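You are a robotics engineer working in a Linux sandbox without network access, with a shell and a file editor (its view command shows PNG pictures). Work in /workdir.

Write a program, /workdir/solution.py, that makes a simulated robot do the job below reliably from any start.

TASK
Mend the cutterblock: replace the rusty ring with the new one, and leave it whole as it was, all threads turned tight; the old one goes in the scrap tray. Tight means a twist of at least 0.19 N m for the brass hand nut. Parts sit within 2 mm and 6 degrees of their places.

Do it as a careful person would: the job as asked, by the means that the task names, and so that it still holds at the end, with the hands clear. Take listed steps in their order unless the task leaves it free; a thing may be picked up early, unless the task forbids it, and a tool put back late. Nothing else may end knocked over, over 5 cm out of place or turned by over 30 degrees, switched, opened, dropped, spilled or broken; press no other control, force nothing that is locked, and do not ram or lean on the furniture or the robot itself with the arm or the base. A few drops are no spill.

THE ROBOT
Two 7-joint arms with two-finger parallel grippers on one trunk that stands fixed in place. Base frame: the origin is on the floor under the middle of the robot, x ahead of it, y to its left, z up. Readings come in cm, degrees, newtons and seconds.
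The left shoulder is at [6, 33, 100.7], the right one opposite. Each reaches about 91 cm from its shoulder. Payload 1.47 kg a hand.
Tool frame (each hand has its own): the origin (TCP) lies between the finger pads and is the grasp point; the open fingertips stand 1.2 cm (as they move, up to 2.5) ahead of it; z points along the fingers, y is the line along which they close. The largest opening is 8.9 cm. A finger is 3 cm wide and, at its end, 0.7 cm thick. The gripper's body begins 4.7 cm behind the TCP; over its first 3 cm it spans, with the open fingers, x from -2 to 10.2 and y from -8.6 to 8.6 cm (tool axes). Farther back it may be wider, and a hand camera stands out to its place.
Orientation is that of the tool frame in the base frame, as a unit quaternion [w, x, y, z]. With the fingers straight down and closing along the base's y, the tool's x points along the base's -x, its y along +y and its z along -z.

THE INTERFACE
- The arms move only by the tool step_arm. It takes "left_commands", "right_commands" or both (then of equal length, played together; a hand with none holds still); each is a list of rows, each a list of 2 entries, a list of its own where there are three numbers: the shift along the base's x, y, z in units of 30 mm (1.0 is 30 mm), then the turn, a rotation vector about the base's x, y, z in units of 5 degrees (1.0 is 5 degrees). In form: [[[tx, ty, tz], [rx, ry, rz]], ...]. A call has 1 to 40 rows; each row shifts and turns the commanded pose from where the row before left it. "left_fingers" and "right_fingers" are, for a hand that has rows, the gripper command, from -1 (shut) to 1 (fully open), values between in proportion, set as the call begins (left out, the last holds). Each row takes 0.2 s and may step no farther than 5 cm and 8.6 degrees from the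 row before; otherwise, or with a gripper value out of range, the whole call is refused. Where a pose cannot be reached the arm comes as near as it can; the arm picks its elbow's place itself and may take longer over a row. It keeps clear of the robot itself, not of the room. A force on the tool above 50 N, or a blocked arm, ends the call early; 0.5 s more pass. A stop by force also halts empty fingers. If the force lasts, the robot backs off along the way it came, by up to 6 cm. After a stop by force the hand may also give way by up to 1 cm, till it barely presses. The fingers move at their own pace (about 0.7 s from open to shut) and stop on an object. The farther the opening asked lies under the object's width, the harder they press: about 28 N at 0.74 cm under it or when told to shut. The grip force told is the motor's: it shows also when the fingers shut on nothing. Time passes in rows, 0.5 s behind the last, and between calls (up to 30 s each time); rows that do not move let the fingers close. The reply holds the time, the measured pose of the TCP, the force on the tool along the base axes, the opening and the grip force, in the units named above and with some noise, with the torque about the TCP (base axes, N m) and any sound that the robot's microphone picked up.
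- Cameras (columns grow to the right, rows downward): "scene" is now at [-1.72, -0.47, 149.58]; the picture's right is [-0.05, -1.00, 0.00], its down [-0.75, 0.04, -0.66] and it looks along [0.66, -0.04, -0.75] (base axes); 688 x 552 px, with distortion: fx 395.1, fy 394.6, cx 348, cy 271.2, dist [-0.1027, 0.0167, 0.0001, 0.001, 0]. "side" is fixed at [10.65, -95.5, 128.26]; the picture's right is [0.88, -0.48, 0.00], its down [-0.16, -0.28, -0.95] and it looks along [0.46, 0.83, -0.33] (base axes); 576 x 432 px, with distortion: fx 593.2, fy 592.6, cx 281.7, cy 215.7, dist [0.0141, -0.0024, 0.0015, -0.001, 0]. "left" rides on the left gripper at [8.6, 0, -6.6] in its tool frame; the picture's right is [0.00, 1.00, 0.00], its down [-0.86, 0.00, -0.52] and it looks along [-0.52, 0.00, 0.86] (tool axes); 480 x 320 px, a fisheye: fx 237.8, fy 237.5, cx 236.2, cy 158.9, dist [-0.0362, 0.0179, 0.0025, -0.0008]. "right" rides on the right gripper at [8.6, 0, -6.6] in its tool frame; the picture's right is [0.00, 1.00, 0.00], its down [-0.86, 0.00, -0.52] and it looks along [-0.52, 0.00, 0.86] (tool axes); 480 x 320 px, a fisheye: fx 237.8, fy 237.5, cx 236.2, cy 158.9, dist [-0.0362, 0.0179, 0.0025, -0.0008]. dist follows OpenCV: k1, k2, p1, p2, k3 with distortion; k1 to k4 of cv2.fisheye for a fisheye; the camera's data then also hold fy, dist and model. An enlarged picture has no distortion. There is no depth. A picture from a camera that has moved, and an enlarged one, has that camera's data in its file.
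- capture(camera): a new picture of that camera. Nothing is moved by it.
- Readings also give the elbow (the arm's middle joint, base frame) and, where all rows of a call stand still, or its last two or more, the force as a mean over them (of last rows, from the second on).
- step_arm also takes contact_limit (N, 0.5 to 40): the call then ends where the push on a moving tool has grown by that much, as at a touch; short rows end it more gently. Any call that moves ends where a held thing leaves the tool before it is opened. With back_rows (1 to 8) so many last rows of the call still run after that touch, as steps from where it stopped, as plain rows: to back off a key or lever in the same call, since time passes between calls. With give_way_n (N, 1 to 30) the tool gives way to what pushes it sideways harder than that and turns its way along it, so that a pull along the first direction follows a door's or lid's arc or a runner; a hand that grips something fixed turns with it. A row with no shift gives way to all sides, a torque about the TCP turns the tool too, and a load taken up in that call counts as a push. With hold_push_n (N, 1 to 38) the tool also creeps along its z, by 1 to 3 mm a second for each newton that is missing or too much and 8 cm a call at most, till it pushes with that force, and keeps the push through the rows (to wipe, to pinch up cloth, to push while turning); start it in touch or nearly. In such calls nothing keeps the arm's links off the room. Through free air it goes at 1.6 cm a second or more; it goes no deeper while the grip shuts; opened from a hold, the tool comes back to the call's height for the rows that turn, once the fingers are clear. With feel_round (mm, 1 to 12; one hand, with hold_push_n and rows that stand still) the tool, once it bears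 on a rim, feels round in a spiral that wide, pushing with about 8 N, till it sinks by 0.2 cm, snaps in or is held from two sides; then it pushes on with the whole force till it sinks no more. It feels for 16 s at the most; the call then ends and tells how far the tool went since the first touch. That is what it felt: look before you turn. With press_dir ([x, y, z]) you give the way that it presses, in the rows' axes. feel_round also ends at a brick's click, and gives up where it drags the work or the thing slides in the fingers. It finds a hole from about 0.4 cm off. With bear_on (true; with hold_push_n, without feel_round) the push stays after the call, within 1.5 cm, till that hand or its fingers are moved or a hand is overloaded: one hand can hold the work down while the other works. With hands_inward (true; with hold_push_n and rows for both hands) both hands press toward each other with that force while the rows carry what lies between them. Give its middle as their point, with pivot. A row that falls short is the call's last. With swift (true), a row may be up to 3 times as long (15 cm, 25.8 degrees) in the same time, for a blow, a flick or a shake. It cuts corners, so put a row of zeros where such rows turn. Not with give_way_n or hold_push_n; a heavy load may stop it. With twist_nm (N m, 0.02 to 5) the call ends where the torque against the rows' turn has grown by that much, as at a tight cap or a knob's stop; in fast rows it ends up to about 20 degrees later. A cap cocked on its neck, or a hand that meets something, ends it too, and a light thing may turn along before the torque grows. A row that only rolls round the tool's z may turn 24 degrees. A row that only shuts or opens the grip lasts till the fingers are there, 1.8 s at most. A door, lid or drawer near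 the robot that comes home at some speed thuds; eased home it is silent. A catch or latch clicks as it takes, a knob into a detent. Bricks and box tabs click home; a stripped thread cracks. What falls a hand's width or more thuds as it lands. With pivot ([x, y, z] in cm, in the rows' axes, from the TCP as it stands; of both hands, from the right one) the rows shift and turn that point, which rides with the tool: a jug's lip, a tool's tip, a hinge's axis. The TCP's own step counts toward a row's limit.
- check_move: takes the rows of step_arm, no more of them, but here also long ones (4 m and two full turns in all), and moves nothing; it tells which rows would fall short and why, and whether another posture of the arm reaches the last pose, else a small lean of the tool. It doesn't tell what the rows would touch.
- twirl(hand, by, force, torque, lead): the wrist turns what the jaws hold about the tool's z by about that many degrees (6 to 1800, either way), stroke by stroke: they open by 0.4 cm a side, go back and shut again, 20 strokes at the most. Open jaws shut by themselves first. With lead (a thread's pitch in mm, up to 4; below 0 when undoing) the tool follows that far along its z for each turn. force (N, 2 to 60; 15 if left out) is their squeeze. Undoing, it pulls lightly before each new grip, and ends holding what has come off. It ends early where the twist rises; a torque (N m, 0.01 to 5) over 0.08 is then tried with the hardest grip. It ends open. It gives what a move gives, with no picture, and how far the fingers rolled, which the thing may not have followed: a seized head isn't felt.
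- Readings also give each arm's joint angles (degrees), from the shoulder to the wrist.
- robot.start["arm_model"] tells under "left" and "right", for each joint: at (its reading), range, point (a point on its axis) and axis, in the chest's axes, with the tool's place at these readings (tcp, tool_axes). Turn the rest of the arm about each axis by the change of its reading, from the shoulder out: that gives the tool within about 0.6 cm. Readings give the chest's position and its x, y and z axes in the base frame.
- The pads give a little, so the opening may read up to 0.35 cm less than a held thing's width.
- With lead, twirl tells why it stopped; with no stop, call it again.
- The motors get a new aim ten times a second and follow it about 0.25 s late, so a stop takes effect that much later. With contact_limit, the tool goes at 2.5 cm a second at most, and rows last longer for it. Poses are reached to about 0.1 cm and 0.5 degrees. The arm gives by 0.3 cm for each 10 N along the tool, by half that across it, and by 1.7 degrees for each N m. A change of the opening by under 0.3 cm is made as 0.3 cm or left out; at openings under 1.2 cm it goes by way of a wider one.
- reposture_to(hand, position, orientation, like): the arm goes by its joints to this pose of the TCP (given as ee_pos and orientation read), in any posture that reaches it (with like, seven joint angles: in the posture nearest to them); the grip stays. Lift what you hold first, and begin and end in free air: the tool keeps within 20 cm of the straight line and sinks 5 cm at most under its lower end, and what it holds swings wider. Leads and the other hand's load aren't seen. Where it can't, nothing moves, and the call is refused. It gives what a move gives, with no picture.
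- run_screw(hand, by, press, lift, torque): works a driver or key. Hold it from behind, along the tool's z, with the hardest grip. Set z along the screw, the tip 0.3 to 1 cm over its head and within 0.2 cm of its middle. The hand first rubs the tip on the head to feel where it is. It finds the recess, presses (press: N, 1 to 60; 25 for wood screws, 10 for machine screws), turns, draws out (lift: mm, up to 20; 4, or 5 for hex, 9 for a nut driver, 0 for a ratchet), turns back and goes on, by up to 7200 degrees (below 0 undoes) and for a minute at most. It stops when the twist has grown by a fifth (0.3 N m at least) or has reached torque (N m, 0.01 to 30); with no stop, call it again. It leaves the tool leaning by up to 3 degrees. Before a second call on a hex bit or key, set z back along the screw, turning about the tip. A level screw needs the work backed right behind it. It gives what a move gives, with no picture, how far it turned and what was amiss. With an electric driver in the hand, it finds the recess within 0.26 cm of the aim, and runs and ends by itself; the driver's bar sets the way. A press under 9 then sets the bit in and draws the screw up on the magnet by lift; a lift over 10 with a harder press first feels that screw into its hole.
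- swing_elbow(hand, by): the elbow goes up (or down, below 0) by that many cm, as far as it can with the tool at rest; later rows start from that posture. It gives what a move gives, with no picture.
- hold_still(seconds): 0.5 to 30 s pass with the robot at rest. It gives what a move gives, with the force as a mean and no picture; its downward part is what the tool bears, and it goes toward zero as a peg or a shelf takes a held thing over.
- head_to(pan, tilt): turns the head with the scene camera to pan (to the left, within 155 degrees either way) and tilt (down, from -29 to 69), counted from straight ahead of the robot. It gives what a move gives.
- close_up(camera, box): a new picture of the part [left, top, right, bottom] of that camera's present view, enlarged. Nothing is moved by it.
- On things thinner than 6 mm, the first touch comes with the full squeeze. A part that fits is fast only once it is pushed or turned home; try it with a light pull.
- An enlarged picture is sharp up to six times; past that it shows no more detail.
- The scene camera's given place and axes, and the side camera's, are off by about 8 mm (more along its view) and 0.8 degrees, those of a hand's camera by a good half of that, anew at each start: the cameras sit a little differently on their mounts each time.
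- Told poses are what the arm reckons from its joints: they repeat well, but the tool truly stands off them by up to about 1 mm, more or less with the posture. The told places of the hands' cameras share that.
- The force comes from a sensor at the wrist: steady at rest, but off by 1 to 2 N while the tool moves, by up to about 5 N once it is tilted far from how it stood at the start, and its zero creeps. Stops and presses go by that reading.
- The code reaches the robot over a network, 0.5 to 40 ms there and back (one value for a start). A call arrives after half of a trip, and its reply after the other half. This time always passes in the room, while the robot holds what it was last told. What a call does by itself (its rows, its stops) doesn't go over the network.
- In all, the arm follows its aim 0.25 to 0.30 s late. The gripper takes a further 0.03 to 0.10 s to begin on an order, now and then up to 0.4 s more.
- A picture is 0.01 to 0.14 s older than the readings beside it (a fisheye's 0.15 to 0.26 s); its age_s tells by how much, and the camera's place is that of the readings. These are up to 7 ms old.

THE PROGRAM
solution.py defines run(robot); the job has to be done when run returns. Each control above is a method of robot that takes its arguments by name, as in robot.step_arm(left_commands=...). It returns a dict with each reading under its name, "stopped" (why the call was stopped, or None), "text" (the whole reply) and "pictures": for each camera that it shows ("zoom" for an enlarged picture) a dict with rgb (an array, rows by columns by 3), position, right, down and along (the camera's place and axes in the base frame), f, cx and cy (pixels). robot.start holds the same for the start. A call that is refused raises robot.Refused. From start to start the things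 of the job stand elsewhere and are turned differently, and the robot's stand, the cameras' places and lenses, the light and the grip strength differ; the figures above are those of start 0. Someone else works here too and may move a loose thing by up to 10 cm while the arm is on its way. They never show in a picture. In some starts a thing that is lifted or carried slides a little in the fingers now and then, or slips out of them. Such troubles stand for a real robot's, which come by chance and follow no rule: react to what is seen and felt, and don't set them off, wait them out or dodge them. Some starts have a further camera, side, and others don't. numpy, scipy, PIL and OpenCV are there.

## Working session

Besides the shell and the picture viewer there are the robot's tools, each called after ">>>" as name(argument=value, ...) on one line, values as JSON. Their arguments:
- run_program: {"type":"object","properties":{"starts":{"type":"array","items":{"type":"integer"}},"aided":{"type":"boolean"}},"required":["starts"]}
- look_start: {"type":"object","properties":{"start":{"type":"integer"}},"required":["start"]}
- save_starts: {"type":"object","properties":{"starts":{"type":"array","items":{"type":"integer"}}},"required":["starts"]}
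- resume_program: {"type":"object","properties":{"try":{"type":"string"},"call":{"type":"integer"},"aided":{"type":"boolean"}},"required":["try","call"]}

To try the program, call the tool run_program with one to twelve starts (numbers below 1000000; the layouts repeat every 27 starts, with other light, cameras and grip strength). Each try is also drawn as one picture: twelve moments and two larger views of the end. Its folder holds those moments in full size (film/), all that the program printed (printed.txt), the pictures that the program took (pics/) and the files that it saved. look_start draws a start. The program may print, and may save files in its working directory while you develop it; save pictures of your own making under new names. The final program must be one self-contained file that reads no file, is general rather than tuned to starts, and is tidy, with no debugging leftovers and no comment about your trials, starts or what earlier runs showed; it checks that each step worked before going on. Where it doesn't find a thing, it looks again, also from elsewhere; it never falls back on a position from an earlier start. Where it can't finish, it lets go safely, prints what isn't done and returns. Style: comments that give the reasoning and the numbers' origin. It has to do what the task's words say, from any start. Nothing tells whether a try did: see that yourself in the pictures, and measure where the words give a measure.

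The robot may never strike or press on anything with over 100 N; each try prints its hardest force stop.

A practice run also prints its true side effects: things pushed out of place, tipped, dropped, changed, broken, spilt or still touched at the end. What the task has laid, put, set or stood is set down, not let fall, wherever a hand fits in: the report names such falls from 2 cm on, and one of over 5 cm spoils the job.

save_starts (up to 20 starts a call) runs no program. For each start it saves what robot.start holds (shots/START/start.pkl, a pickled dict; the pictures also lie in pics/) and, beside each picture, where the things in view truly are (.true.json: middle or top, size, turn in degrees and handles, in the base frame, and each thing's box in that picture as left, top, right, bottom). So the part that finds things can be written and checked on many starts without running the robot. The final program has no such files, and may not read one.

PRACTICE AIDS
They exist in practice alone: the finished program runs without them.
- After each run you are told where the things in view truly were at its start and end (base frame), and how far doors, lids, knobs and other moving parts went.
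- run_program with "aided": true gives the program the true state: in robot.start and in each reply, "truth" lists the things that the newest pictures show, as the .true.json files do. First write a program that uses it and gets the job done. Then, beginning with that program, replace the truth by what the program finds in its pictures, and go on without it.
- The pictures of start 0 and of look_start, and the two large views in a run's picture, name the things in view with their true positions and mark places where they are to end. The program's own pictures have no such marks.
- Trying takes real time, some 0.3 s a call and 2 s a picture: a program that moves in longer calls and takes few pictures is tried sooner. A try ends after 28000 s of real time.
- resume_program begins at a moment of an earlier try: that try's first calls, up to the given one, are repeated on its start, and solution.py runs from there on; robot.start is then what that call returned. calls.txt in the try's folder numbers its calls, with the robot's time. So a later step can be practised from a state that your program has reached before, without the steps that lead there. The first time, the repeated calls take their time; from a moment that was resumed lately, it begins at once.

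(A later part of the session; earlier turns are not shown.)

```bash
cd /workdir && wc -l src/*.py dev/*.py && cat src/a_geometry.py src/b_parts.py
```

```text
   127 src/a_geometry.py
   160 src/b_parts.py
   213 src/c_vision.py
    90 src/d_finding.py
   166 src/e_bench.py
   185 src/f_arm.py
   144 src/g_plans.py
   260 src/h_looking.py
   367 src/i_job.py
    66 dev/base.py
    12 dev/build.py
    16 dev/calib0.py
    22 dev/calib1.py
    32 dev/dims.py
    19 dev/kin.py
    19 dev/layouts.py
    21 dev/lib.py
    14 dev/mont.py
    17 dev/rect.py
    20 dev/views.py
    89 dev/wrapper.py
  2059 total
from itertools import islice

import cv2
import numpy as np
from scipy import ndimage
from scipy.optimize import least_squares
from scipy.spatial.transform import Rotation

OUT, SIDE, UP = np.eye(3)


# ---------------------------------------------------------------- geometry

def unit(v):
    v = np.asarray(v, float)
    return v / (np.linalg.norm(v, axis=-1, keepdims=True) + 1e-12)


def from_rotvec(degrees):
    return cv2.Rodrigues(np.radians(np.asarray(degrees, float)))[0]


def rotvec(matrix):
    return np.degrees(cv2.Rodrigues(matrix)[0].ravel())


def turn(axis, degrees):
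    return from_rotvec(unit(axis) * degrees)


def heading(degrees):
    a = np.radians(degrees)
    return np.stack([np.cos(a), np.sin(a), np.zeros_like(a)], -1)


def bearing_of(v):
    return float(np.degrees(np.arctan2(v[1], v[0])))


def wrap(degrees, period=360.0):
    return (degrees + period / 2) % period - period / 2


def angle_between(a, b):
    return float(np.degrees(np.arccos(np.clip(unit(a) @ unit(b), -1, 1))))


def swing(a, b):
    """The least rotation that takes direction a to b, as a rotation vector in degrees."""
    return unit(np.cross(a, b)) * angle_between(a, b)


def flat(v):
    return np.array([v[0], v[1], 0.0])


def at_height(v, z):
    v = np.asarray(v, float)
    return np.concatenate([v[..., :2], np.full(v.shape[:-1] + (1,), z)], -1)


def apart(a, b):
    """Distance seen from above."""
    return np.hypot(a[..., 0] - b[..., 0], a[..., 1] - b[..., 1])


def lattice(*axes):
    return np.stack(np.meshgrid(*axes, indexing="ij"), -1).reshape(-1, len(axes))


def span(reach, step):
    n = int(round(reach / step))
    return np.arange(-n, n + 1) * step


class Pose:
    """A place p and the axes R (as columns) of a part or of the tool."""

    def __init__(self, p, R=None):
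        self.p = np.array(p, float)
        self.R = np.eye(3) if R is None else np.array(R, float)

    def __matmul__(self, other):
        return Pose(self.p + self.R @ other.p, self.R @ other.R)

    def inverse(self):
        return Pose(-self.R.T @ self.p, self.R.T)

    def apply(self, points):
        return np.asarray(points) @ self.R.T + self.p

    def shifted(self, by):
        return Pose(self.p + by, self.R)

    def raised(self, by):
        return Pose(self.p + UP * by, self.R)

    def spun(self, degrees):
        """Turned about its own z."""
        return Pose(self.p, self.R @ turn(UP, degrees))

    def flipped(self):
        return Pose(self.p, self.R @ turn(OUT, 180))

    def aligned(self, axis):
        """Tilted the least way till its z lies along the axis."""
        return Pose(self.p, from_rotvec(swing(self.axis, axis)) @ self.R)

    def angle_to(self, other):
        return float(np.linalg.norm(rotvec(other.R @ self.R.T)))

    @property
    def axis(self):
        return self.R[:, 2]

    @property
    def yaw(self):
        return bearing_of(self.R[:, 0])

    @property
    def tilt(self):
        return angle_between(self.axis, UP)


def level(p, yaw=0.0):
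    return Pose(p, turn(UP, yaw))


# ---------------------------------------------------------------- the parts
# Sizes (cm, degrees) were measured on enlarged pictures and with the jaws.

DOG_HEIGHT = 0.4        # two dogs on each ring engage a slot under the next part
SLOT_ANGLE = -20.0      # a ring's slot against its own dogs: this makes the spiral
NUT_TOP = 15.0          # heights over the bench: the tight nut's top,
SPINDLE_TOP = 14.4      # the spindle's tip
PLATE_TOP = 1.2         # and the stand's square plate
PLATE_HALF = 6.5
PITCH = 0.2             # a right-hand thread,
THREAD = 1.1            # on which the nut travels this far
TRAY_HALF = np.array([6.5, 5.5])
TRAY_TOP, TRAY_FLOOR, TRAY_WALL = 2.5, 0.4, 0.3
G = dict(ring_r=2.85, ring_bore=1.0, gul_d=2.85, gul_r=0.4, gul_a=46.0, cut_in=2.59, cut_out=2.78, cut_a=25.0, cut_h=0.6,
         dog0=1.3, dog1=2.2, dog_w=0.28, slot_w=0.32, slot_h=0.45, col_r=2.45, col_bore=1.0,
         b_r=2.3, b_o=1.96, b_i=1.43, b_bore=1.0, nut_r=2.1, nut_bore=0.835, fl_d=2.39, fl_r=0.435, nut_h=1.2)


class Edges:
    """The edges that a camera can see on a thing, as points in the thing's own frame.

    Each row holds a point, its tangent, the normals of the two faces that
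    meet there (it shows when either faces the camera) and its weight.
    """

    def __init__(self):
        self.rows = np.zeros((0, 13))

    def add(self, points, tangents, first, second, weight):
        n = len(points)
        columns = [np.broadcast_to(c, (n, 3)) for c in (points, unit(tangents), first, second)]
        self.rows = np.vstack([self.rows, np.hstack(columns + [np.full((n, 1), weight)])])

    def arc(self, radius, z, start=0.0, end=360.0, centre=(0, 0, 0), rim=False, weight=1.0, gap=0.16):
        """An arc on the face at z; a rim also shows from the side."""
        n = max(2, int(np.radians(end - start) * radius / gap))
        a = start + (np.arange(n) + 0.5) / n * (end - start)
        face = UP * np.sign(z)
        self.add(np.add(centre, heading(a) * radius + UP * z), heading(a + 90), face,
                 heading(a) if rim else face, weight)

    def line(self, a, b, angle, first, second=None, weight=1.0):
        """A straight edge from a to b, the whole turned by angle about z."""
        R = turn(UP, angle)
        a, b = R @ a, R @ b
        n = max(2, int(np.linalg.norm(b - a) / 0.14))
        s = ((np.arange(n) + 0.5) / n)[:, None]
        self.add(a + s * (b - a), b - a, R @ first, R @ (first if second is None else second), weight)


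class Disc(Edges):
    """A disc with a bore. The origin is in the middle of its body, z points to its top face."""

    def __init__(self, radius, height, period, circles, foot=0.0, crest=0.0):
        super().__init__()
        self.radius, self.half = radius, height / 2
        self.period = period                # the turn after which it looks the same; 0 if round
        self.below = self.half + foot       # from the origin to its lowest point
        self.above = self.half + crest      # and to its highest
        self.best_hold = (0, 360, 0)        # see awkward
        self.slotted = Edges()              # the slot's mouths alone
        self.rough = Edges()                # the round edges alone: they fit at any turn
        for z in (self.half, -self.half):
            self.rough.arc(radius - 0.02, z, rim=True, gap=0.48)
            for r in circles:
                self.rough.arc(r, z if z > 0 else -self.below, weight=2.0, gap=0.48)

    def awkward(self, yaw):
        """A cost for taking it with the hand's camera at that angle from its x axis."""
        angle, period, cost = self.best_hold
        return cost * abs(wrap(yaw - angle, period)) / (period / 2)

    def slot(self, angle, bore, weight):
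        """The cross slot in the underside, with its two mouths in the rim."""
        w, low = G['slot_w'], -self.half
        r, high = np.sqrt(self.radius ** 2 - w * w), low + G['slot_h']
        for a in (angle, angle + 180):
            self.slotted.line([r, -w, high], [r, w, high], a, OUT, weight=weight)
            for y in (-w, w):
                self.slotted.line([r, y, low], [r, y, high], a, OUT, weight=weight)
                self.slotted.line([bore, y, low], [r, y, low], a, -UP)
        self.rows = np.vstack([self.rows, self.slotted.rows])


def ring_shape():
    s = Disc(G['ring_r'], 1.4, 180, [G['ring_bore']], crest=DOG_HEIGHT)
    h = s.half
    for z in (h, -h):
        s.arc(G['ring_bore'], z)
    for a in range(0, 360, 90):
        # Round the rim: a square cutter, its chip gullet, then plain rim.
        c, w = a + G['cut_a'], G['cut_h']
        for z in (h, -h):
            s.arc(s.radius, z, a + 55, a + 102 if z > 0 or a % 180 == 0 else a + 62, rim=True)
            s.arc(G['gul_r'], z, a + G['gul_a'] + 105, a + G['gul_a'] + 255, heading(a + G['gul_a']) * G['gul_d'])
            s.line([G['cut_in'], -w, z], [G['cut_in'], w, z], c, UP * np.sign(z))
            s.line([G['cut_out'], -w, w * np.sign(z)], [G['cut_out'], w, w * np.sign(z)], c, OUT)
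        for y in (-w, w):
            s.line([G['cut_out'], y, -w], [G['cut_out'], y, w], c, OUT)
    for a in (0, 180):
        near, far, w, top = G['dog0'], G['dog1'], G['dog_w'], s.above
        for x, n in ((near, -OUT), (far, OUT)):
            s.line([x, -w, top], [x, w, top], a, n)
            s.line([x, -w, h], [x, w, h], a, n)
        for y, n in ((-w, -SIDE), (w, SIDE)):
            s.line([near, y, top], [far, y, top], a, UP, n)
            s.line([near, y, h], [far, y, h], a, n)
    s.slot(SLOT_ANGLE, G['ring_bore'], 1.0)
    s.best_hold = (-10, 90, 4)          # the jaws on plain rim, off the cutters
    return s


def collar_shape():
    s = Disc(G['col_r'], 1.2, 180, [G['col_bore']])
    s.arc(s.radius, s.half, rim=True)
    s.arc(G['col_bore'], s.half)
    for a in (0, 180):
        s.arc(s.radius, -s.half, a + 8, a + 172, rim=True)
        s.arc(G['col_bore'], -s.half, a + 19, a + 161)
    s.slot(0, G['col_bore'], 3.0)      # the slot is all that tells its turn, so it counts more
    s.best_hold = (0, 180, 8)           # the slot toward the camera
    return s


def bearing_shape():
    seal = [G['b_i'], G['b_o']]
    s = Disc(G['b_r'], 1.4, 0, seal)
    for z in (s.half, -s.half):
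        s.arc(s.radius, z, rim=True, weight=0.3)    # rounded and mirror-bright: a vague edge
        s.arc(G['b_bore'], z, weight=0.3)
        for r in seal:
            s.arc(r, z)
    return s


def nut_shape():
    s = Disc(G['nut_r'], G['nut_h'], 30, [G['nut_bore']], foot=0.5)
    s.arc(G['nut_bore'], s.half, weight=2.0)
    s.arc(G['nut_bore'], -s.below, weight=2.0)
    for a in range(0, 360, 30):         # twelve flutes
        for z in (s.half, -s.half):
            s.arc(s.radius, z, a + 8, a + 22, rim=True)
            s.arc(G['fl_r'], z, a + 140, a + 220, heading(a) * G['fl_d'])
    return s


def box_shape(half, top):
    """The straight edges of a box with rounded corners; the origin is under its middle."""
    s = Edges()
    for a in range(0, 360, 90):
        x, y = half if a % 180 == 0 else half[::-1]
        s.line([x, 1 - y, top], [x, y - 1, top], a, UP, OUT)
        s.line([x, 1 - y, 0], [x, y - 1, 0], a, OUT)
    s.rows = s.rows[::3]
    return s


RING, COLLAR, BEARING, NUT = ring_shape(), collar_shape(), bearing_shape(), nut_shape()
PLATE, TRAY = box_shape([PLATE_HALF] * 2, PLATE_TOP), box_shape(TRAY_HALF, TRAY_TOP)
```

```bash
cd /workdir && cat src/c_vision.py src/d_finding.py
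```

```text
# ---------------------------------------------------------------- pictures

BENCH, GREY, BRASS, RUST, RED = range(5)


class View:
    """A picture together with its camera's pose (x right, y down, z along the view)."""

    def __init__(self, picture, correction=None):
        self.data = picture
        self.rgb = picture["rgb"]
        axes = np.column_stack([picture["right"], picture["down"], picture["along"]])
        self.told = Pose(picture["position"], Rotation.from_matrix(axes).as_matrix())
        self.correct(correction)
        self.focal = np.array([picture["f"], picture.get("fy", picture["f"])])
        self.centre = np.array([picture["cx"], picture["cy"]])
        # Logarithms make contrast independent of exposure and colour cast;
        # the 12 keeps the grain of black parts from counting as edges.
        self.log = np.log(self.rgb.astype(np.float32) + 12)
        self.slopes = {}
        self.bench_tone = np.zeros(3)
        self.last_row = len(self.rgb)       # below this row the fingers or their load are in the way

    def correct(self, correction):
        self.camera = self.told if correction is None else self.told @ correction

    def project(self, points):
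        q = (np.asarray(points, float) - self.camera.p) @ self.camera.R
        xy, z, k = q[..., :2], q[..., 2:], self.data.get("dist")
        if self.data.get("model") == "fisheye":
            r = np.linalg.norm(xy, axis=-1, keepdims=True) + 1e-9
            t = np.arctan2(r, z)
            s = t * t
            xy = xy / r * t * (1 + s * (k[0] + s * (k[1] + s * (k[2] + s * k[3]))))
        else:
            xy = xy / np.maximum(z, 1e-3)
            if k is not None:
                s = np.minimum((xy * xy).sum(-1, keepdims=True), 2.0)
                tangential = np.array([k[3], k[2]])
                xy = (xy * (1 + s * (k[0] + s * (k[1] + s * k[4])) + 2 * (xy @ tangential)[..., None])
                      + s * tangential)
        return xy * self.focal + self.centre

    def contains(self, uv, margin=2):
        h, w = self.rgb.shape[:2]
        return ((uv[..., 0] > margin) & (uv[..., 0] < w - 1 - margin)
                & (uv[..., 1] > margin) & (uv[..., 1] < h - 1 - margin))

    def shows(self, points):
        """Which points are in the picture, short of a fisheye's dark corners and of the fingers."""
        uv = self.project(points)
        central = unit(points - self.camera.p) @ self.camera.axis > 0.55
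        return self.contains(uv) & central & (uv[..., 1] < self.last_row)

    def pixels_per_cm(self, point):
        return self.focal[0] / np.linalg.norm(point - self.camera.p)

    @staticmethod
    def sample(image, uv):
        shape, flat_uv = uv.shape[:-1], uv.reshape(-1, 2).astype(np.float32)
        n = len(flat_uv)
        grid = np.pad(flat_uv, ((0, -n % 1024), (0, 0))).reshape(-1, 1024, 2)   # remap wants a 2-D map
        out = cv2.remap(image, grid, None, cv2.INTER_LINEAR, borderMode=cv2.BORDER_REPLICATE)
        return out.reshape(grid.shape[0] * 1024, -1)[:n].reshape(shape + image.shape[2:])

    def tones(self, blur):
        """Per pixel: brightness, redness and blueness, all as logarithms."""
        r, g, b = cv2.split(cv2.GaussianBlur(self.log, (0, 0), blur))
        return cv2.merge([(r + 2 * g + b) / 4, r - g, b - g])

    def tones_at(self, points):
        return self.sample(self.tones(1.0), self.project(points))

    def learn_bench(self, points):
        """Takes the bench's tone from points of which most lie on it."""
        self.bench_tone = np.median(self.tones_at(points[self.shows(points)]), 0)

    def colours(self, points):
        """Names the colour at each point, judged against the green bench in the same light."""
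        bright, red, blue = np.moveaxis(self.tones_at(points) - self.bench_tone, -1, 0)
        # Shadows and the stand's plate are darker and greener, but never redder.
        bench = (np.hypot(np.maximum(red, 0), blue) < 0.06) & (bright > -0.7) & (bright < 0.45)
        # Grey is 0.06 redder and 0.10 bluer than the bench. Seen from grey, the
        # tray and the bearing's seal lie at 8 degrees, rust at 30 and brass at 69.
        red, blue = red - 0.06, blue - 0.10
        hue = np.degrees(np.arctan2(-blue, red))
        grey = (np.hypot(red, blue) < 0.13) | (hue < -30) | (hue > 95)
        return np.select([bench, grey, hue > 50, hue > 17], [BENCH, GREY, BRASS, RUST], RED)

    def slope(self, blur):
        """The structure tensor (xx, xy, yy), scaled so that a step of 1 in tone gives 1."""
        blur = round(2 * blur) / 2
        if blur not in self.slopes:
            tones = self.tones(blur) * np.float32([1, 2, 1.5])   # hue steps are small but telling
            scale = np.sqrt(2 * np.pi * (blur * blur + 1)) / 8
            gx, gy = (cv2.Sobel(tones, cv2.CV_32F, i, 1 - i, scale=scale) for i in (1, 0))
            self.slopes[blur] = cv2.merge([(gx * gx).sum(2), (gx * gy).sum(2), (gy * gy).sum(2)])
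        return self.slopes[blur]

    def edge_strength(self, uv, normal, blur):
        """How strongly the tone steps across the given normals, less its change along the edge."""
        t = self.sample(self.slope(blur), uv)
        nx, ny = normal[..., 0], normal[..., 1]
        across = np.maximum(t[..., 0] * nx * nx + 2 * t[..., 1] * nx * ny + t[..., 2] * ny * ny, 0)
        along = np.maximum(t[..., 0] + t[..., 2] - across, 0)
        return np.maximum(np.sqrt(across) - 1.5 * np.sqrt(along), 0)


def hidden_by(blockers, eye, points):
    """Which points lie behind one of the blockers, each (pose, radius, lowest z, highest z)."""
    hidden = np.zeros(points.shape[:-1], bool)
    for pose, radius, low, high in blockers:
        a, b = pose.inverse().apply(eye), pose.inverse().apply(points)
        d = b - a
        dz = np.where(np.abs(d[..., 2]) < 1e-6, 1e-6, d[..., 2])
        t0, t1 = (low - a[2]) / dz, (high - a[2]) / dz
        t0, t1 = np.maximum(np.minimum(t0, t1), 0), np.minimum(np.maximum(t0, t1), 0.995)
        t = np.clip(-(d[..., :2] @ a[:2]) / ((d[..., :2] ** 2).sum(-1) + 1e-9), t0, t1)
        hidden |= (t0 < t1) & (np.linalg.norm(a[:2] + t[..., None] * d[..., :2], axis=-1) < radius)
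    return hidden


def outline(view, shape, places, axes, blockers=(), stride=1):
    """For many poses of a shape: its edge points' pixels, normals and weights (0 if unseen)."""
    rows = shape.rows[::stride]
    points, tangents, first, second = (rows[:, i:i + 3] @ axes.transpose(0, 2, 1) for i in (0, 3, 6, 9))
    points = points + places[:, None]
    sight = unit(view.camera.p - points)
    facing = np.maximum((first * sight).sum(-1), (second * sight).sum(-1))
    uv = view.project(points)
    along = unit(view.project(points + 0.02 * tangents) - uv)
    seen = view.contains(uv) & ~hidden_by(blockers, view.camera.p, points)
    weight = rows[:, 12] * seen * np.clip((facing - 0.05) / 0.15, 0, 1)
    return uv, np.stack([-along[..., 1], along[..., 0]], -1), weight


def match(views, shape, places, axes, blur_cm, blockers=(), stride=1):
    """For many poses: the share (0 to 1) of the shape's visible edges that the pictures show."""
    hit, total = np.zeros(len(places)), np.zeros(len(places))
    for view in views:
        blur = np.clip(blur_cm * view.pixels_per_cm(places[0]), 1, 8)
        for i in range(0, len(places), 1500):
            part = slice(i, i + 1500)
            uv, normal, weight = outline(view, shape, places[part], axes[part], blockers, stride)
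            s = view.edge_strength(uv, normal, blur) ** 2
            hit[part] += (weight * s / (s + 0.07 ** 2)).sum(1)    # a step of 7 % counts half
            total[part] += weight.sum(1)
    # A pose that shows only a few edges must not win on those few.
    return hit / np.maximum(total, 0.22 * len(views) * shape.rows[::stride, 12].sum())


def score(views, shape, pose, blockers=()):
    return float(match(views, shape, pose.p[None], pose.R[None], 0.02, blockers)[0])


def trace(view, shape, pose, reach_cm, blockers=()):
    """Looks for the true edge beside each model point; gives points, pixels, normals, weights."""
    uv, normal, weight = (a[0] for a in outline(view, shape, pose.p[None], pose.R[None], blockers))
    keep = weight > 0
    uv, normal, weight, points = uv[keep], normal[keep], weight[keep], shape.rows[keep, :3]
    if not keep.any():
        return points, uv, normal, weight
    scale = view.pixels_per_cm(pose.p)
    reach = max(2.5, reach_cm * scale)
    steps = np.linspace(-reach, reach, 25)
    s = view.edge_strength(uv[:, None] + steps[:, None] * normal[:, None], normal[:, None],
                           np.clip(0.02 * scale, 1, 3))
    # Of several edges the nearer is likelier, unless it is much fainter.
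    peak = (s[:, 1:-1] >= s[:, :-2]) & (s[:, 1:-1] >= s[:, 2:])
    merit = peak * s[:, 1:-1] / (s[:, 1:-1] + 0.1) * np.exp(-(steps[1:-1] / reach) ** 2)
    k, i = merit.argmax(1) + 1, np.arange(len(s))
    a, b, c = s[i, k - 1], s[i, k], s[i, k + 1]
    shift = steps[k] + (steps[1] - steps[0]) * np.clip((c - a) / (2 * (2 * b - a - c) + 1e-9), -1, 1)
    weight = weight * (merit.max(1) > 0) * b * b / (b * b + 0.07 ** 2)
    return points, uv + shift[:, None] * normal, normal, weight


def misfit(view, pose, traced):
    """Weighted distances (cm) of the model's edges from the traced ones."""
    points, uv, normal, weight = traced
    gap = ((view.project(pose.apply(points)) - uv) * normal).sum(1) / view.pixels_per_cm(pose.p)
    return gap, weight


def nudged(pose, x):
    """The pose shifted by x[:3] cm and turned by x[3:] degrees, both in its own axes."""
    return pose @ Pose(x[:3], from_rotvec(x[3:]))


def refine(views, shape, pose, doubt, blockers=(), reaches=(0.2, 0.12, 0.07, 0.05)):
    """Pulls a roughly right pose onto the edges.

    doubt holds the uncertainty of each of the part's six freedoms (cm and
    degrees, in its own axes); a 0 keeps that freedom fixed.
    """
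    free = np.flatnonzero(np.array(doubt) > 0)
    doubt = np.array(doubt, float)[free]
    for reach in reaches:
        traces = [(v, trace(v, shape, pose, reach, blockers)) for v in views]
        for _ in range(3):
            def gaps(x):
                return np.concatenate([misfit(v, nudged(pose, x), t)[0] for v, t in traces])
            gap = gaps(np.zeros(6))
            weight = np.concatenate([t[3] for _, t in traces]) / (1 + (gap / (reach / 3)) ** 2) ** 2
            J = np.column_stack([(gaps(np.eye(6)[k] * 0.01) - gap) / 0.01 for k in free])
            # An edge point is good to about 0.5 mm, given that neighbours err alike.
            x = np.zeros(6)
            x[free] = np.linalg.solve(J.T @ (J * weight[:, None]) + np.diag((0.05 / doubt) ** 2),
                                      -J.T @ (gap * weight))
            pose = nudged(pose, x)
    return pose


# What is in doubt about a pose: x, y, z (cm), the two tilts and the turn (degrees).
ON_A_PLANE = (1, 1, 0, 0, 0, 5)
LEVEL = (1, 1, 1, 0, 0, 5)
ANYHOW = (1, 1, 1, 10, 10, 5)


def best_apart(places, merits, count, apart):
    """Indices of the best few places that lie well apart from each other."""
    merits, chosen = np.array(merits, float), []
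    while len(chosen) < count and np.isfinite(merits).any():
        chosen.append(int(merits.argmax()))
        merits[np.linalg.norm(places - places[chosen[-1]], axis=1) < apart] = -np.inf
    return chosen


def best_spin(views, shape, pose, blockers):
    """Tries every turn about the part's own axis, in steps that move its rim by under 1.5 mm."""
    axes = np.array([pose.spun(a).R for a in np.arange(0, shape.period or 1, 3.0)])
    merits = match(views, shape, np.tile(pose.p, (len(axes), 1)), axes, 0.05, blockers)
    return Pose(pose.p, axes[merits.argmax()])


def around(view, point, reach, heights=(0,)):
    """Places to try near a point.

    Other heights lie along the line of sight: they change the size of an
    outline, not its place in the picture.
    """
    step = np.clip(reach / 10, 0.14, 0.3)
    sight = point - view.camera.p
    sideways = lattice(span(reach, step), span(reach, step), [0])
    return np.vstack([point + sideways + sight * h / sight[2] for h in heights]), step


def fit(views, shape, places, step, axes, doubt, blockers=(), either_face=False):
    """The best pose of a disc among the places (step apart) and axes, refined, and its score.

    Only the round edges count at first, so that the turn needn't be known.
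    """
    places, axes = np.repeat(places, len(axes), 0), np.tile(axes, (len(places), 1, 1))
    merits = match(views[-1:], shape.rough, places, axes, 0.55 * step, blockers)
    found = []
    # Tilting a part by a radian counts like shifting it by 2 cm.
    for i in best_apart(np.hstack([places, 2 * axes[:, :, 2]]), merits, 3, 0.6):
        rough = refine(views, shape.rough, Pose(places[i], axes[i]), doubt[:5] + (0,), blockers, (2 * step, step))
        for pose in (rough, rough.flipped())[:1 + either_face]:
            pose = refine(views, shape, best_spin(views, shape, pose, blockers), doubt, blockers)
            found.append((pose, score(views, shape, pose, blockers)))
    return max(found, key=lambda f: f[1])


def fit_box(view, shape, centre, reach, blockers=()):
    """The pose of a box that stands on the bench near the centre, and its score."""
    places = centre + lattice(span(reach, 0.4), span(reach, 0.4), [0])
    axes = np.array([turn(UP, a) for a in range(0, 180, 4)])
    places, axes = np.repeat(places, len(axes), 0), np.tile(axes, (len(places), 1, 1))
    i = match([view], shape, places, axes, 0.25, blockers, stride=2).argmax()
    pose = refine([view], shape, Pose(places[i], axes[i]), ON_A_PLANE, blockers, (0.5, 0.3, 0.2))
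    return pose, score([view], shape, pose, blockers)


def calibrate(sightings, height=None):
    """The hand camera's true place on its mount, from the nut seen from several sides.

    Each sighting is a view and the nut's pose as it appears in it. The mount
    is right when all of them agree on one nut. No view of a tool that points
    down tells the camera's height from the nut's; a felt height settles that.
    """
    yaw = sightings[0][1].yaw
    middle = np.mean([pose.p for _, pose in sightings], 0)
    traces = [trace(view, NUT, pose.spun(wrap(yaw - pose.yaw) - wrap(yaw - pose.yaw, NUT.period)), 0.07)
              for view, pose in sightings]

    def unpack(x):
        return Pose(x[:3], from_rotvec(x[3:6])), level(middle + x[6:9], yaw + x[9])

    def residuals(x):
        mount, nut = unpack(x)
        out = [x[:3] / 0.6, x[3:6] / 0.5]       # how far the mount is said to be off: cm, degrees
        if height is not None:
            out.append([(nut.p[2] - height) / 0.01])
        for (view, _), traced in zip(sightings, traces):
            view.correct(mount)
            gap, weight = misfit(view, nut, traced)
            out.append(gap * np.sqrt(weight) / 0.1)
        return np.concatenate(out)

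    return unpack(least_squares(residuals, np.zeros(10)).x)
```

```bash
cd /workdir && cat src/e_bench.py src/f_arm.py
```

```text
# ---------------------------------------------------------------- the bench

CELL = 0.5              # a map of all that the working arm can reach, and a little more
XS, YS = np.arange(30, 115, CELL), np.arange(-50, 80, CELL)
CELLS = lattice(XS, YS, [0]).reshape(len(XS), len(YS), 3)


def cells(cm):
    return int(round(cm / CELL))


def cell_of(points):
    index = np.rint((points[..., :2] - CELLS[0, 0, :2]) / CELL).astype(int)
    return np.clip(index[..., 0], 0, len(XS) - 1), np.clip(index[..., 1], 0, len(YS) - 1)


def peaks(values, least):
    """The cells at which a map has its highest local maxima, best first."""
    top = (values == ndimage.maximum_filter(values, cells(4))) & (values > least)
    return CELLS[top][best_apart(CELLS[top], values[top], 12, 3)]


def wider_than(mask, cm):
    """The pieces of a mask in which a disc of that diameter fits."""
    core = ndimage.distance_transform_edt(mask) > cells(cm / 2)
    return ndimage.distance_transform_edt(~core) <= cells(cm / 2 + 1) if core.any() else core


class Part:
    """One piece of the cutterblock. Its pose is None while it is held or not found."""

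    def __init__(self, name, shape, colours, pose=None):
        self.name, self.shape, self.colours, self.pose = name, shape, colours, pose
        self.last_seen = None

    @property
    def solid(self):
        return self.pose, self.shape.radius, -self.shape.below, self.shape.above

    def height_when_resting(self, axis):
        """How high the origin is over a flat support, with the part's z along the axis."""
        s, upright = self.shape, axis[2]
        rim = s.radius * np.sqrt(max(0.0, 1 - upright ** 2)) + s.half * abs(upright)
        return max(rim, s.below * upright, -s.above * upright)

    def shares(self, view, pose):
        """How much of the face that the view shows has each colour.

        At 1.7 cm from the axis lies the bearing's seal, and plain metal on the others.
        """
        face = np.sign(pose.axis @ (view.camera.p - pose.p)) * self.shape.half
        found = view.colours(pose.apply(heading(np.arange(0, 360, 10.0)) * 1.7 + UP * face))
        return np.bincount(found, minlength=5) / len(found)

    def has_its_colour(self, view, pose):
        return self.shares(view, pose)[list(self.colours)].sum() > 0.4


class Bench:
    """What is known of the bench and of the things on it."""

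    def __init__(self):
        self.z = 74.0           # a usual bench; its true height follows from touching the nut
        self.stand = None       # the spindle's foot, at bench height, turned like its plate
        self.base = None        # the uppermost part on the spindle that is not being worked on
        self.tray = None
        self.parts = []         # the parts that are not beneath the base
        self.bare = np.zeros(CELLS.shape[:2], bool)
        self.to_tall = np.zeros(CELLS.shape[:2])

    def column(self):
        """The stack up to the base part, and the spindle, as things that hide others."""
        top = self.base.pose.p[2] + self.base.shape.half - self.z
        return [(self.stand, RING.radius, 0, top), (self.stand, 0.95, 0, SPINDLE_TOP)]

    def spindle(self):
        return [(self.stand, 0.9, 0, SPINDLE_TOP - 1.4), (self.stand, 0.65, 0, SPINDLE_TOP)]

    def lying(self, without=None):
        return [part for part in self.parts if part.pose is not None and part is not without]

    def note(self, view):
        """Brings the map up to date from a wide view."""
        points = at_height(CELLS, self.z)
        solids = self.column() + [part.solid for part in self.lying()]
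        widened = [(pose, radius + 0.8, low, high + 0.8) for pose, radius, low, high in solids]
        seen = view.shows(points) & ~hidden_by(widened, view.camera.p, points)
        bare = ndimage.median_filter(view.colours(points) == BENCH, 3)
        self.bare = np.where(seen, bare, self.bare)
        # Whatever covers 16 cm of bench across and is none of the job's things
        # may be tall: the leaflet on its easel, other kit, or a corner never seen.
        covered = ~self.bare & np.maximum.accumulate(self.top_mask(), 0)
        if self.tray is not None:
            covered &= self.outside_tray(points) > 1
        tall = covered & wider_than(covered, 16)
        self.to_tall = ndimage.distance_transform_edt(~tall) * CELL if tall.any() else np.full(tall.shape, np.inf)

    def top_mask(self):
        """The bare cells that hang together: green specks on the leaflet or the floor are left out."""
        labels, _ = ndimage.label(ndimage.binary_opening(self.bare, iterations=cells(1)))
        sizes = np.bincount(labels.ravel())
        return (labels > 0) & (sizes[labels] > cells(12) ** 2)

    def outside_tray(self, points):
        """How far the points are outside the tray's outer wall; below 0 inside."""
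        return (np.abs(self.tray.inverse().apply(points)[..., :2]) - TRAY_HALF).max(-1)

    def height_under(self, points, margin, without=None):
        """The top of whatever stands under each point, with all things widened by the margin."""
        from_axis = apart(points, self.stand.p)
        on_plate = np.abs(self.stand.inverse().apply(points)[:, :2]).max(1) - PLATE_HALF
        things = [(on_plate, self.z + PLATE_TOP), (self.to_tall[cell_of(points)], self.z + 35)]
        things += [(from_axis - radius, self.z + top) for _, radius, _, top in self.column()]
        things += [(apart(points, part.pose.p) - part.shape.radius,
                    part.pose.p[2] + part.height_when_resting(-part.pose.axis)) for part in self.lying(without)]
        if self.tray is not None:
            outside = self.outside_tray(points)
            things += [(outside, self.z + TRAY_FLOOR), (np.abs(outside + TRAY_WALL) - TRAY_WALL, self.z + TRAY_TOP)]
        return np.max([np.where(distance < margin, top, self.z) for distance, top in things], 0)

    def room(self):
        """For each cell, how far it is to the nearest thing or to the bench's edge."""
        room = ndimage.distance_transform_edt(self.top_mask()) * CELL
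        room = np.minimum(room, apart(CELLS, self.stand.p) - PLATE_HALF * 1.42)
        for part in self.lying():
            room = np.minimum(room, apart(CELLS, part.pose.p) - part.shape.radius)
        return room if self.tray is None else np.minimum(room, self.outside_tray(CELLS))

    def likely_stands(self, view):
        """Places with a brass disc on a grey column on a green plate, all full size, best first."""
        points = at_height(CELLS, self.z)

        def share(offsets, kind):
            return (view.colours(points[:, :, None] + offsets) == kind).mean(-1)

        circle = heading(np.arange(0, 360, 45.0))
        across = unit(np.cross(view.camera.axis, UP))
        nut = np.vstack([circle * 1.6 + UP * NUT_TOP, circle * 1.6 + UP * (NUT_TOP - 1)])
        beside_nut = lattice([-3.5, 3.5], [NUT_TOP - 1, NUT_TOP]) @ [across, UP]
        column = lattice([-2, 0, 2], [3, 5, 7, 9]) @ [across, UP]
        beside_column = lattice([-4.5, 4.5], [-2, 1, 4]) @ [across, UP]
        merit = ((share(nut, BRASS) - share(beside_nut, BRASS)) * view.shows(points)
                 * np.maximum(share(column, GREY) + share(beside_column, BENCH) - 1, 0))
        return at_height(peaks(ndimage.gaussian_filter(merit, 1), 0.15), self.z)

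    def likely_trays(self, view):
        """The middles of red patches of about the tray's size."""
        points = at_height(CELLS, self.z + TRAY_TOP / 2)
        red = np.isin(view.colours(points), [RED]) & view.shows(points)
        return at_height(peaks(ndimage.gaussian_filter(red.astype(float), cells(4.5)), 0.3), self.z)

    def likely_parts(self, view):
        """The middles of patches of a part's size that are neither bench nor tray nor the stack."""
        points = at_height(CELLS, self.z + 1.2)
        widened = [(pose, radius + 0.3, low, high + 0.3) for pose, radius, low, high in self.column()]
        found = view.colours(points)
        odd = (found != BENCH) & view.shows(points) & ~hidden_by(widened, view.camera.p, points)
        if self.tray is not None:
            odd &= (found != RED) | (self.outside_tray(points) > 2)
        large = wider_than(odd, 8)
        # A flat part gives 0.55 or more here, one on its edge about 0.35, the corner of a large thing less.
        merit = (ndimage.gaussian_filter((odd & ~large) * 1.0, cells(1.5))
                 - ndimage.gaussian_filter(large * 1.0, cells(3)))
        on_bench = ndimage.distance_transform_edt(~self.top_mask()) * CELL < 8
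        return at_height(peaks(merit * on_bench, 0.25), self.z + 1.2)

# ---------------------------------------------------------------- the arm

DOWN = np.diag([-1.0, 1.0, -1.0])       # fingers straight down, closing along y
FULLY_OPEN = 8.9
# The winding is the wrist's roll, counted from where the hand camera is nearest
# to the shoulder. The last joint's ends lie near 0 and 360, give or take 30 with the elbow.
WINDINGS = (40.0, 320.0)


class Trouble(Exception):
    """A step didn't work, but may after a fresh look."""


class Stuck(Exception):
    """There is no way on."""


def tips_ahead(opening):
    """How far the fingertips stand ahead of the TCP: they swing forward as they close."""
    return float(np.interp(opening, [0, 2, 4, 4.6, 5.4, 6.5, 7.5, 8.9],
                           [2.45, 2.54, 2.42, 2.36, 2.26, 2.02, 1.76, 1.23]))


def hand_points(opening, tips):
    """Points all over the hand, in its tool frame; close together on the fingers."""
    width = np.linspace(-1.5, 1.5, 7)
    # A finger's thickness grows from its tip back to the knuckle.
    finger = [(tips, 0.7), (tips - 0.6, 0.75), (tips - 1.2, 0.8), (tips - 2, 0.9), (-2, 1.1),
              (-3.5, 1.4), (-5, 1.9), (-8.5, 4.6)]
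    points = [lattice(width, [side * opening / 2, side * (opening / 2 + thick)], [z])
              for z, thick in finger for side in (-1, 1)]
    body = np.linspace(-5.2, 5.2, 7)
    points += [lattice([-2.2, 0, 2.2], body, [-4.7]), lattice([-3.8, 3.8], body, [-9, -12, -15]),
               lattice([-5.5], [-2.5, 0, 2.5], [-8, -13]),
               lattice([5, 7, 9, 10.8], [-2, 0, 2], [-5.5, -11])]       # the camera and its bracket
    return np.vstack(points)


class Arm:
    """One arm. Every move starts from the measured pose, so no errors add up."""

    def __init__(self, robot, side):
        self.robot, self.side = robot, side
        start = robot.start
        first_joint = start["arm_model"][side]["point"][0]
        self.shoulder = start["chest position"] + np.dot(first_joint, start["chest axes"])
        self.read(start)

    def read(self, reply):
        w, x, y, z = reply[self.side + "_orientation"]
        self.pose = Pose(reply[self.side + "_ee_pos"], Rotation.from_quat([x, y, z, w]).as_matrix())
        self.force = np.array(reply[self.side + "_ft_force"])
        self.torque = np.array(reply[self.side + "_wrist_torque"])
        self.width = reply[self.side + "_gripper_width"]
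        self.stopped = reply["stopped"]
        self.winding = self.stance(self.pose)[6]

    def azimuth(self, point):
        return bearing_of(point - self.shoulder)

    def stance(self, pose):
        """A pose as place, lean (rotation vector) and winding: going straight in these spares the wrist."""
        lean = swing(-UP, pose.axis)
        yaw = bearing_of(from_rotvec(-lean) @ -pose.R[:, 0])
        return np.r_[pose.p, lean, (yaw - self.azimuth(pose.p)) % 360]

    def posed(self, p, winding, lean=(0, 0, 0)):
        return Pose(p, from_rotvec(lean) @ turn(UP, self.azimuth(p) + winding) @ DOWN)

    def wrist(self, pose):
        """The wrist's centre: by the arm model 24.7 cm behind the TCP and 7.6 toward the shoulder."""
        inward = flat(self.shoulder - pose.p)
        return pose.p - 24.7 * pose.axis + 7.6 * unit(inward - (inward @ pose.axis) * pose.axis)

    def reaches(self, pose, spare=0.5):
        """The stretched arm has its wrist 64.3 cm from the shoulder."""
        return np.linalg.norm(self.wrist(pose) - self.shoulder) < 64.3 - spare

    def underside(self, pose):
        """Points under the wrist and the forearm (6 cm in radius), the arm taken as stretched."""
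        wrist = self.wrist(pose)
        spine = [pose.p - 20 * pose.axis] + [wrist + unit(self.shoulder - wrist) * d for d in (0, 7, 14)]
        bowl = np.vstack([heading(np.arange(0, 360, 60.0)) * 5 - UP * 3.5, -UP * 6])
        return (np.array(spine)[:, None] + bowl).reshape(-1, 3)

    def between(self, start, end, step=3.5, degrees=8.0):
        """Poses from start (left out) to end, at most step and degrees apart."""
        a, b = self.stance(start), self.stance(end)
        count = max(1, int(np.ceil(np.linalg.norm(end.p - start.p) / step)))
        while True:
            stances = np.linspace(a, b, count + 1)
            poses = [self.posed(s[:3], s[6], s[3:6]) for s in stances]
            widest = max(p.angle_to(q) for p, q in zip(poses, poses[1:]))
            if widest <= degrees and abs(b[6] - a[6]) / count < 90:
                return poses[1:]
            count = max(count + 1, int(np.ceil(count * widest / degrees)))

    @staticmethod
    def rows(poses):
        return [[list((b.p - a.p) / 3), list(rotvec(b.R @ a.R.T) / 5)] for a, b in zip(poses, poses[1:])]

    def play(self, poses, opening=None, **options):
        """Runs the tool through the poses, one in each row; False if something stopped it."""
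        rows = self.rows([self.pose] + poses)
        if opening is not None:
            options[self.side + "_fingers"] = float(np.clip(2 * opening / FULLY_OPEN - 1, -1, 1))
        for i in range(0, len(rows), 40):
            self.read(self.robot.step_arm(**{self.side + "_commands": rows[i:i + 40]}, **options))
            if self.stopped:
                return False
        return True

    def could_play(self, poses):
        """Asks the robot whether it can follow these poses; they may lie far apart."""
        rows = self.rows([self.pose] + poses)
        return "would fall short" not in " ".join(self.robot.check_move(**{self.side + "_commands": rows}))

    def go(self, *corners, opening=None, step=3.5):
        """A move through free air; a still row at each corner keeps the arm from cutting it."""
        poses = [self.pose]
        for corner in corners:
            poses += self.between(poses[-1], corner, step) + [corner]
        if not self.play(poses[1:], opening):
            raise Trouble("a move was stopped: " + self.stopped)
        if np.linalg.norm(self.pose.p - corners[-1].p) > 0.6 or self.pose.angle_to(corners[-1]) > 3:
            raise Trouble("the arm fell short")

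    def feel(self, end, step=0.12, limit=5.0):
        """Moves till the tool meets something; True if it did. Short rows make a gentle touch."""
        return not self.play(self.between(self.pose, end, step), contact_limit=limit)

    def roll(self, degrees, rate=24.0, rise=0.0, **options):
        """Rolls a tool that points down, anticlockwise from above; False if something stopped it."""
        count = int(np.ceil(abs(degrees) / rate))
        shares = np.arange(1, count + 1) / count
        return self.play([self.pose.spun(-degrees * s).raised(rise * s) for s in shares], **options)

    def grip(self, opening):
        self.play([self.pose], opening)

    def rest(self):
        self.read(self.robot.hold_still(seconds=0.5))


class Eye:
    """The camera on the working hand."""

    def __init__(self, robot, arm):
        self.robot, self.arm = robot, arm
        self.lens = View(robot.start["pictures"][arm.side])
        self.on_tool = arm.pose.inverse() @ self.lens.told
        self.mount = Pose(np.zeros(3))      # how its true place differs from the told one
        self.bench_tone = np.zeros(3)

    def camera(self, tool):
        return tool @ self.on_tool @ self.mount

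    def aim(self):
        """Lets the arm come to rest: a picture is up to 0.26 s older than its readings."""
        self.arm.rest()
        self.lens.camera = self.camera(self.arm.pose)

    def wide(self, bench, loaded=False):
        """The whole picture, which also brings the bench's map up to date."""
        self.aim()
        view = View(self.robot.capture(camera=self.arm.side)["pictures"][self.arm.side], self.mount)
        view.last_row = view.project(self.arm.pose.apply([3.3 if loaded else 1.8, 0, 3.0]))[1]
        view.learn_bench(at_height(CELLS, bench.z)[bench.top_mask()])
        self.bench_tone = view.bench_tone
        bench.note(view)
        return view

    def close(self, points, margin):
        """An enlarged picture of the points with margin cm round them."""
        self.aim()
        height, width = self.lens.rgb.shape[:2]
        uv = self.lens.project(np.reshape(points, (-1, 1, 3)) + margin * np.vstack([np.eye(3), -np.eye(3)]))
        low, high = uv.min((0, 1)), uv.max((0, 1))
        half = np.clip((high - low).max() / 2, width / 12, height / 2)     # sharp up to six times
        middle = np.clip((low + high) / 2, half, [width - half, height - half])
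        box = [float(v) for v in (*(middle - half), *(middle + half))]
        view = View(self.robot.close_up(camera=self.arm.side, box=box)["pictures"]["zoom"], self.mount)
        view.bench_tone = self.bench_tone
        return view
```

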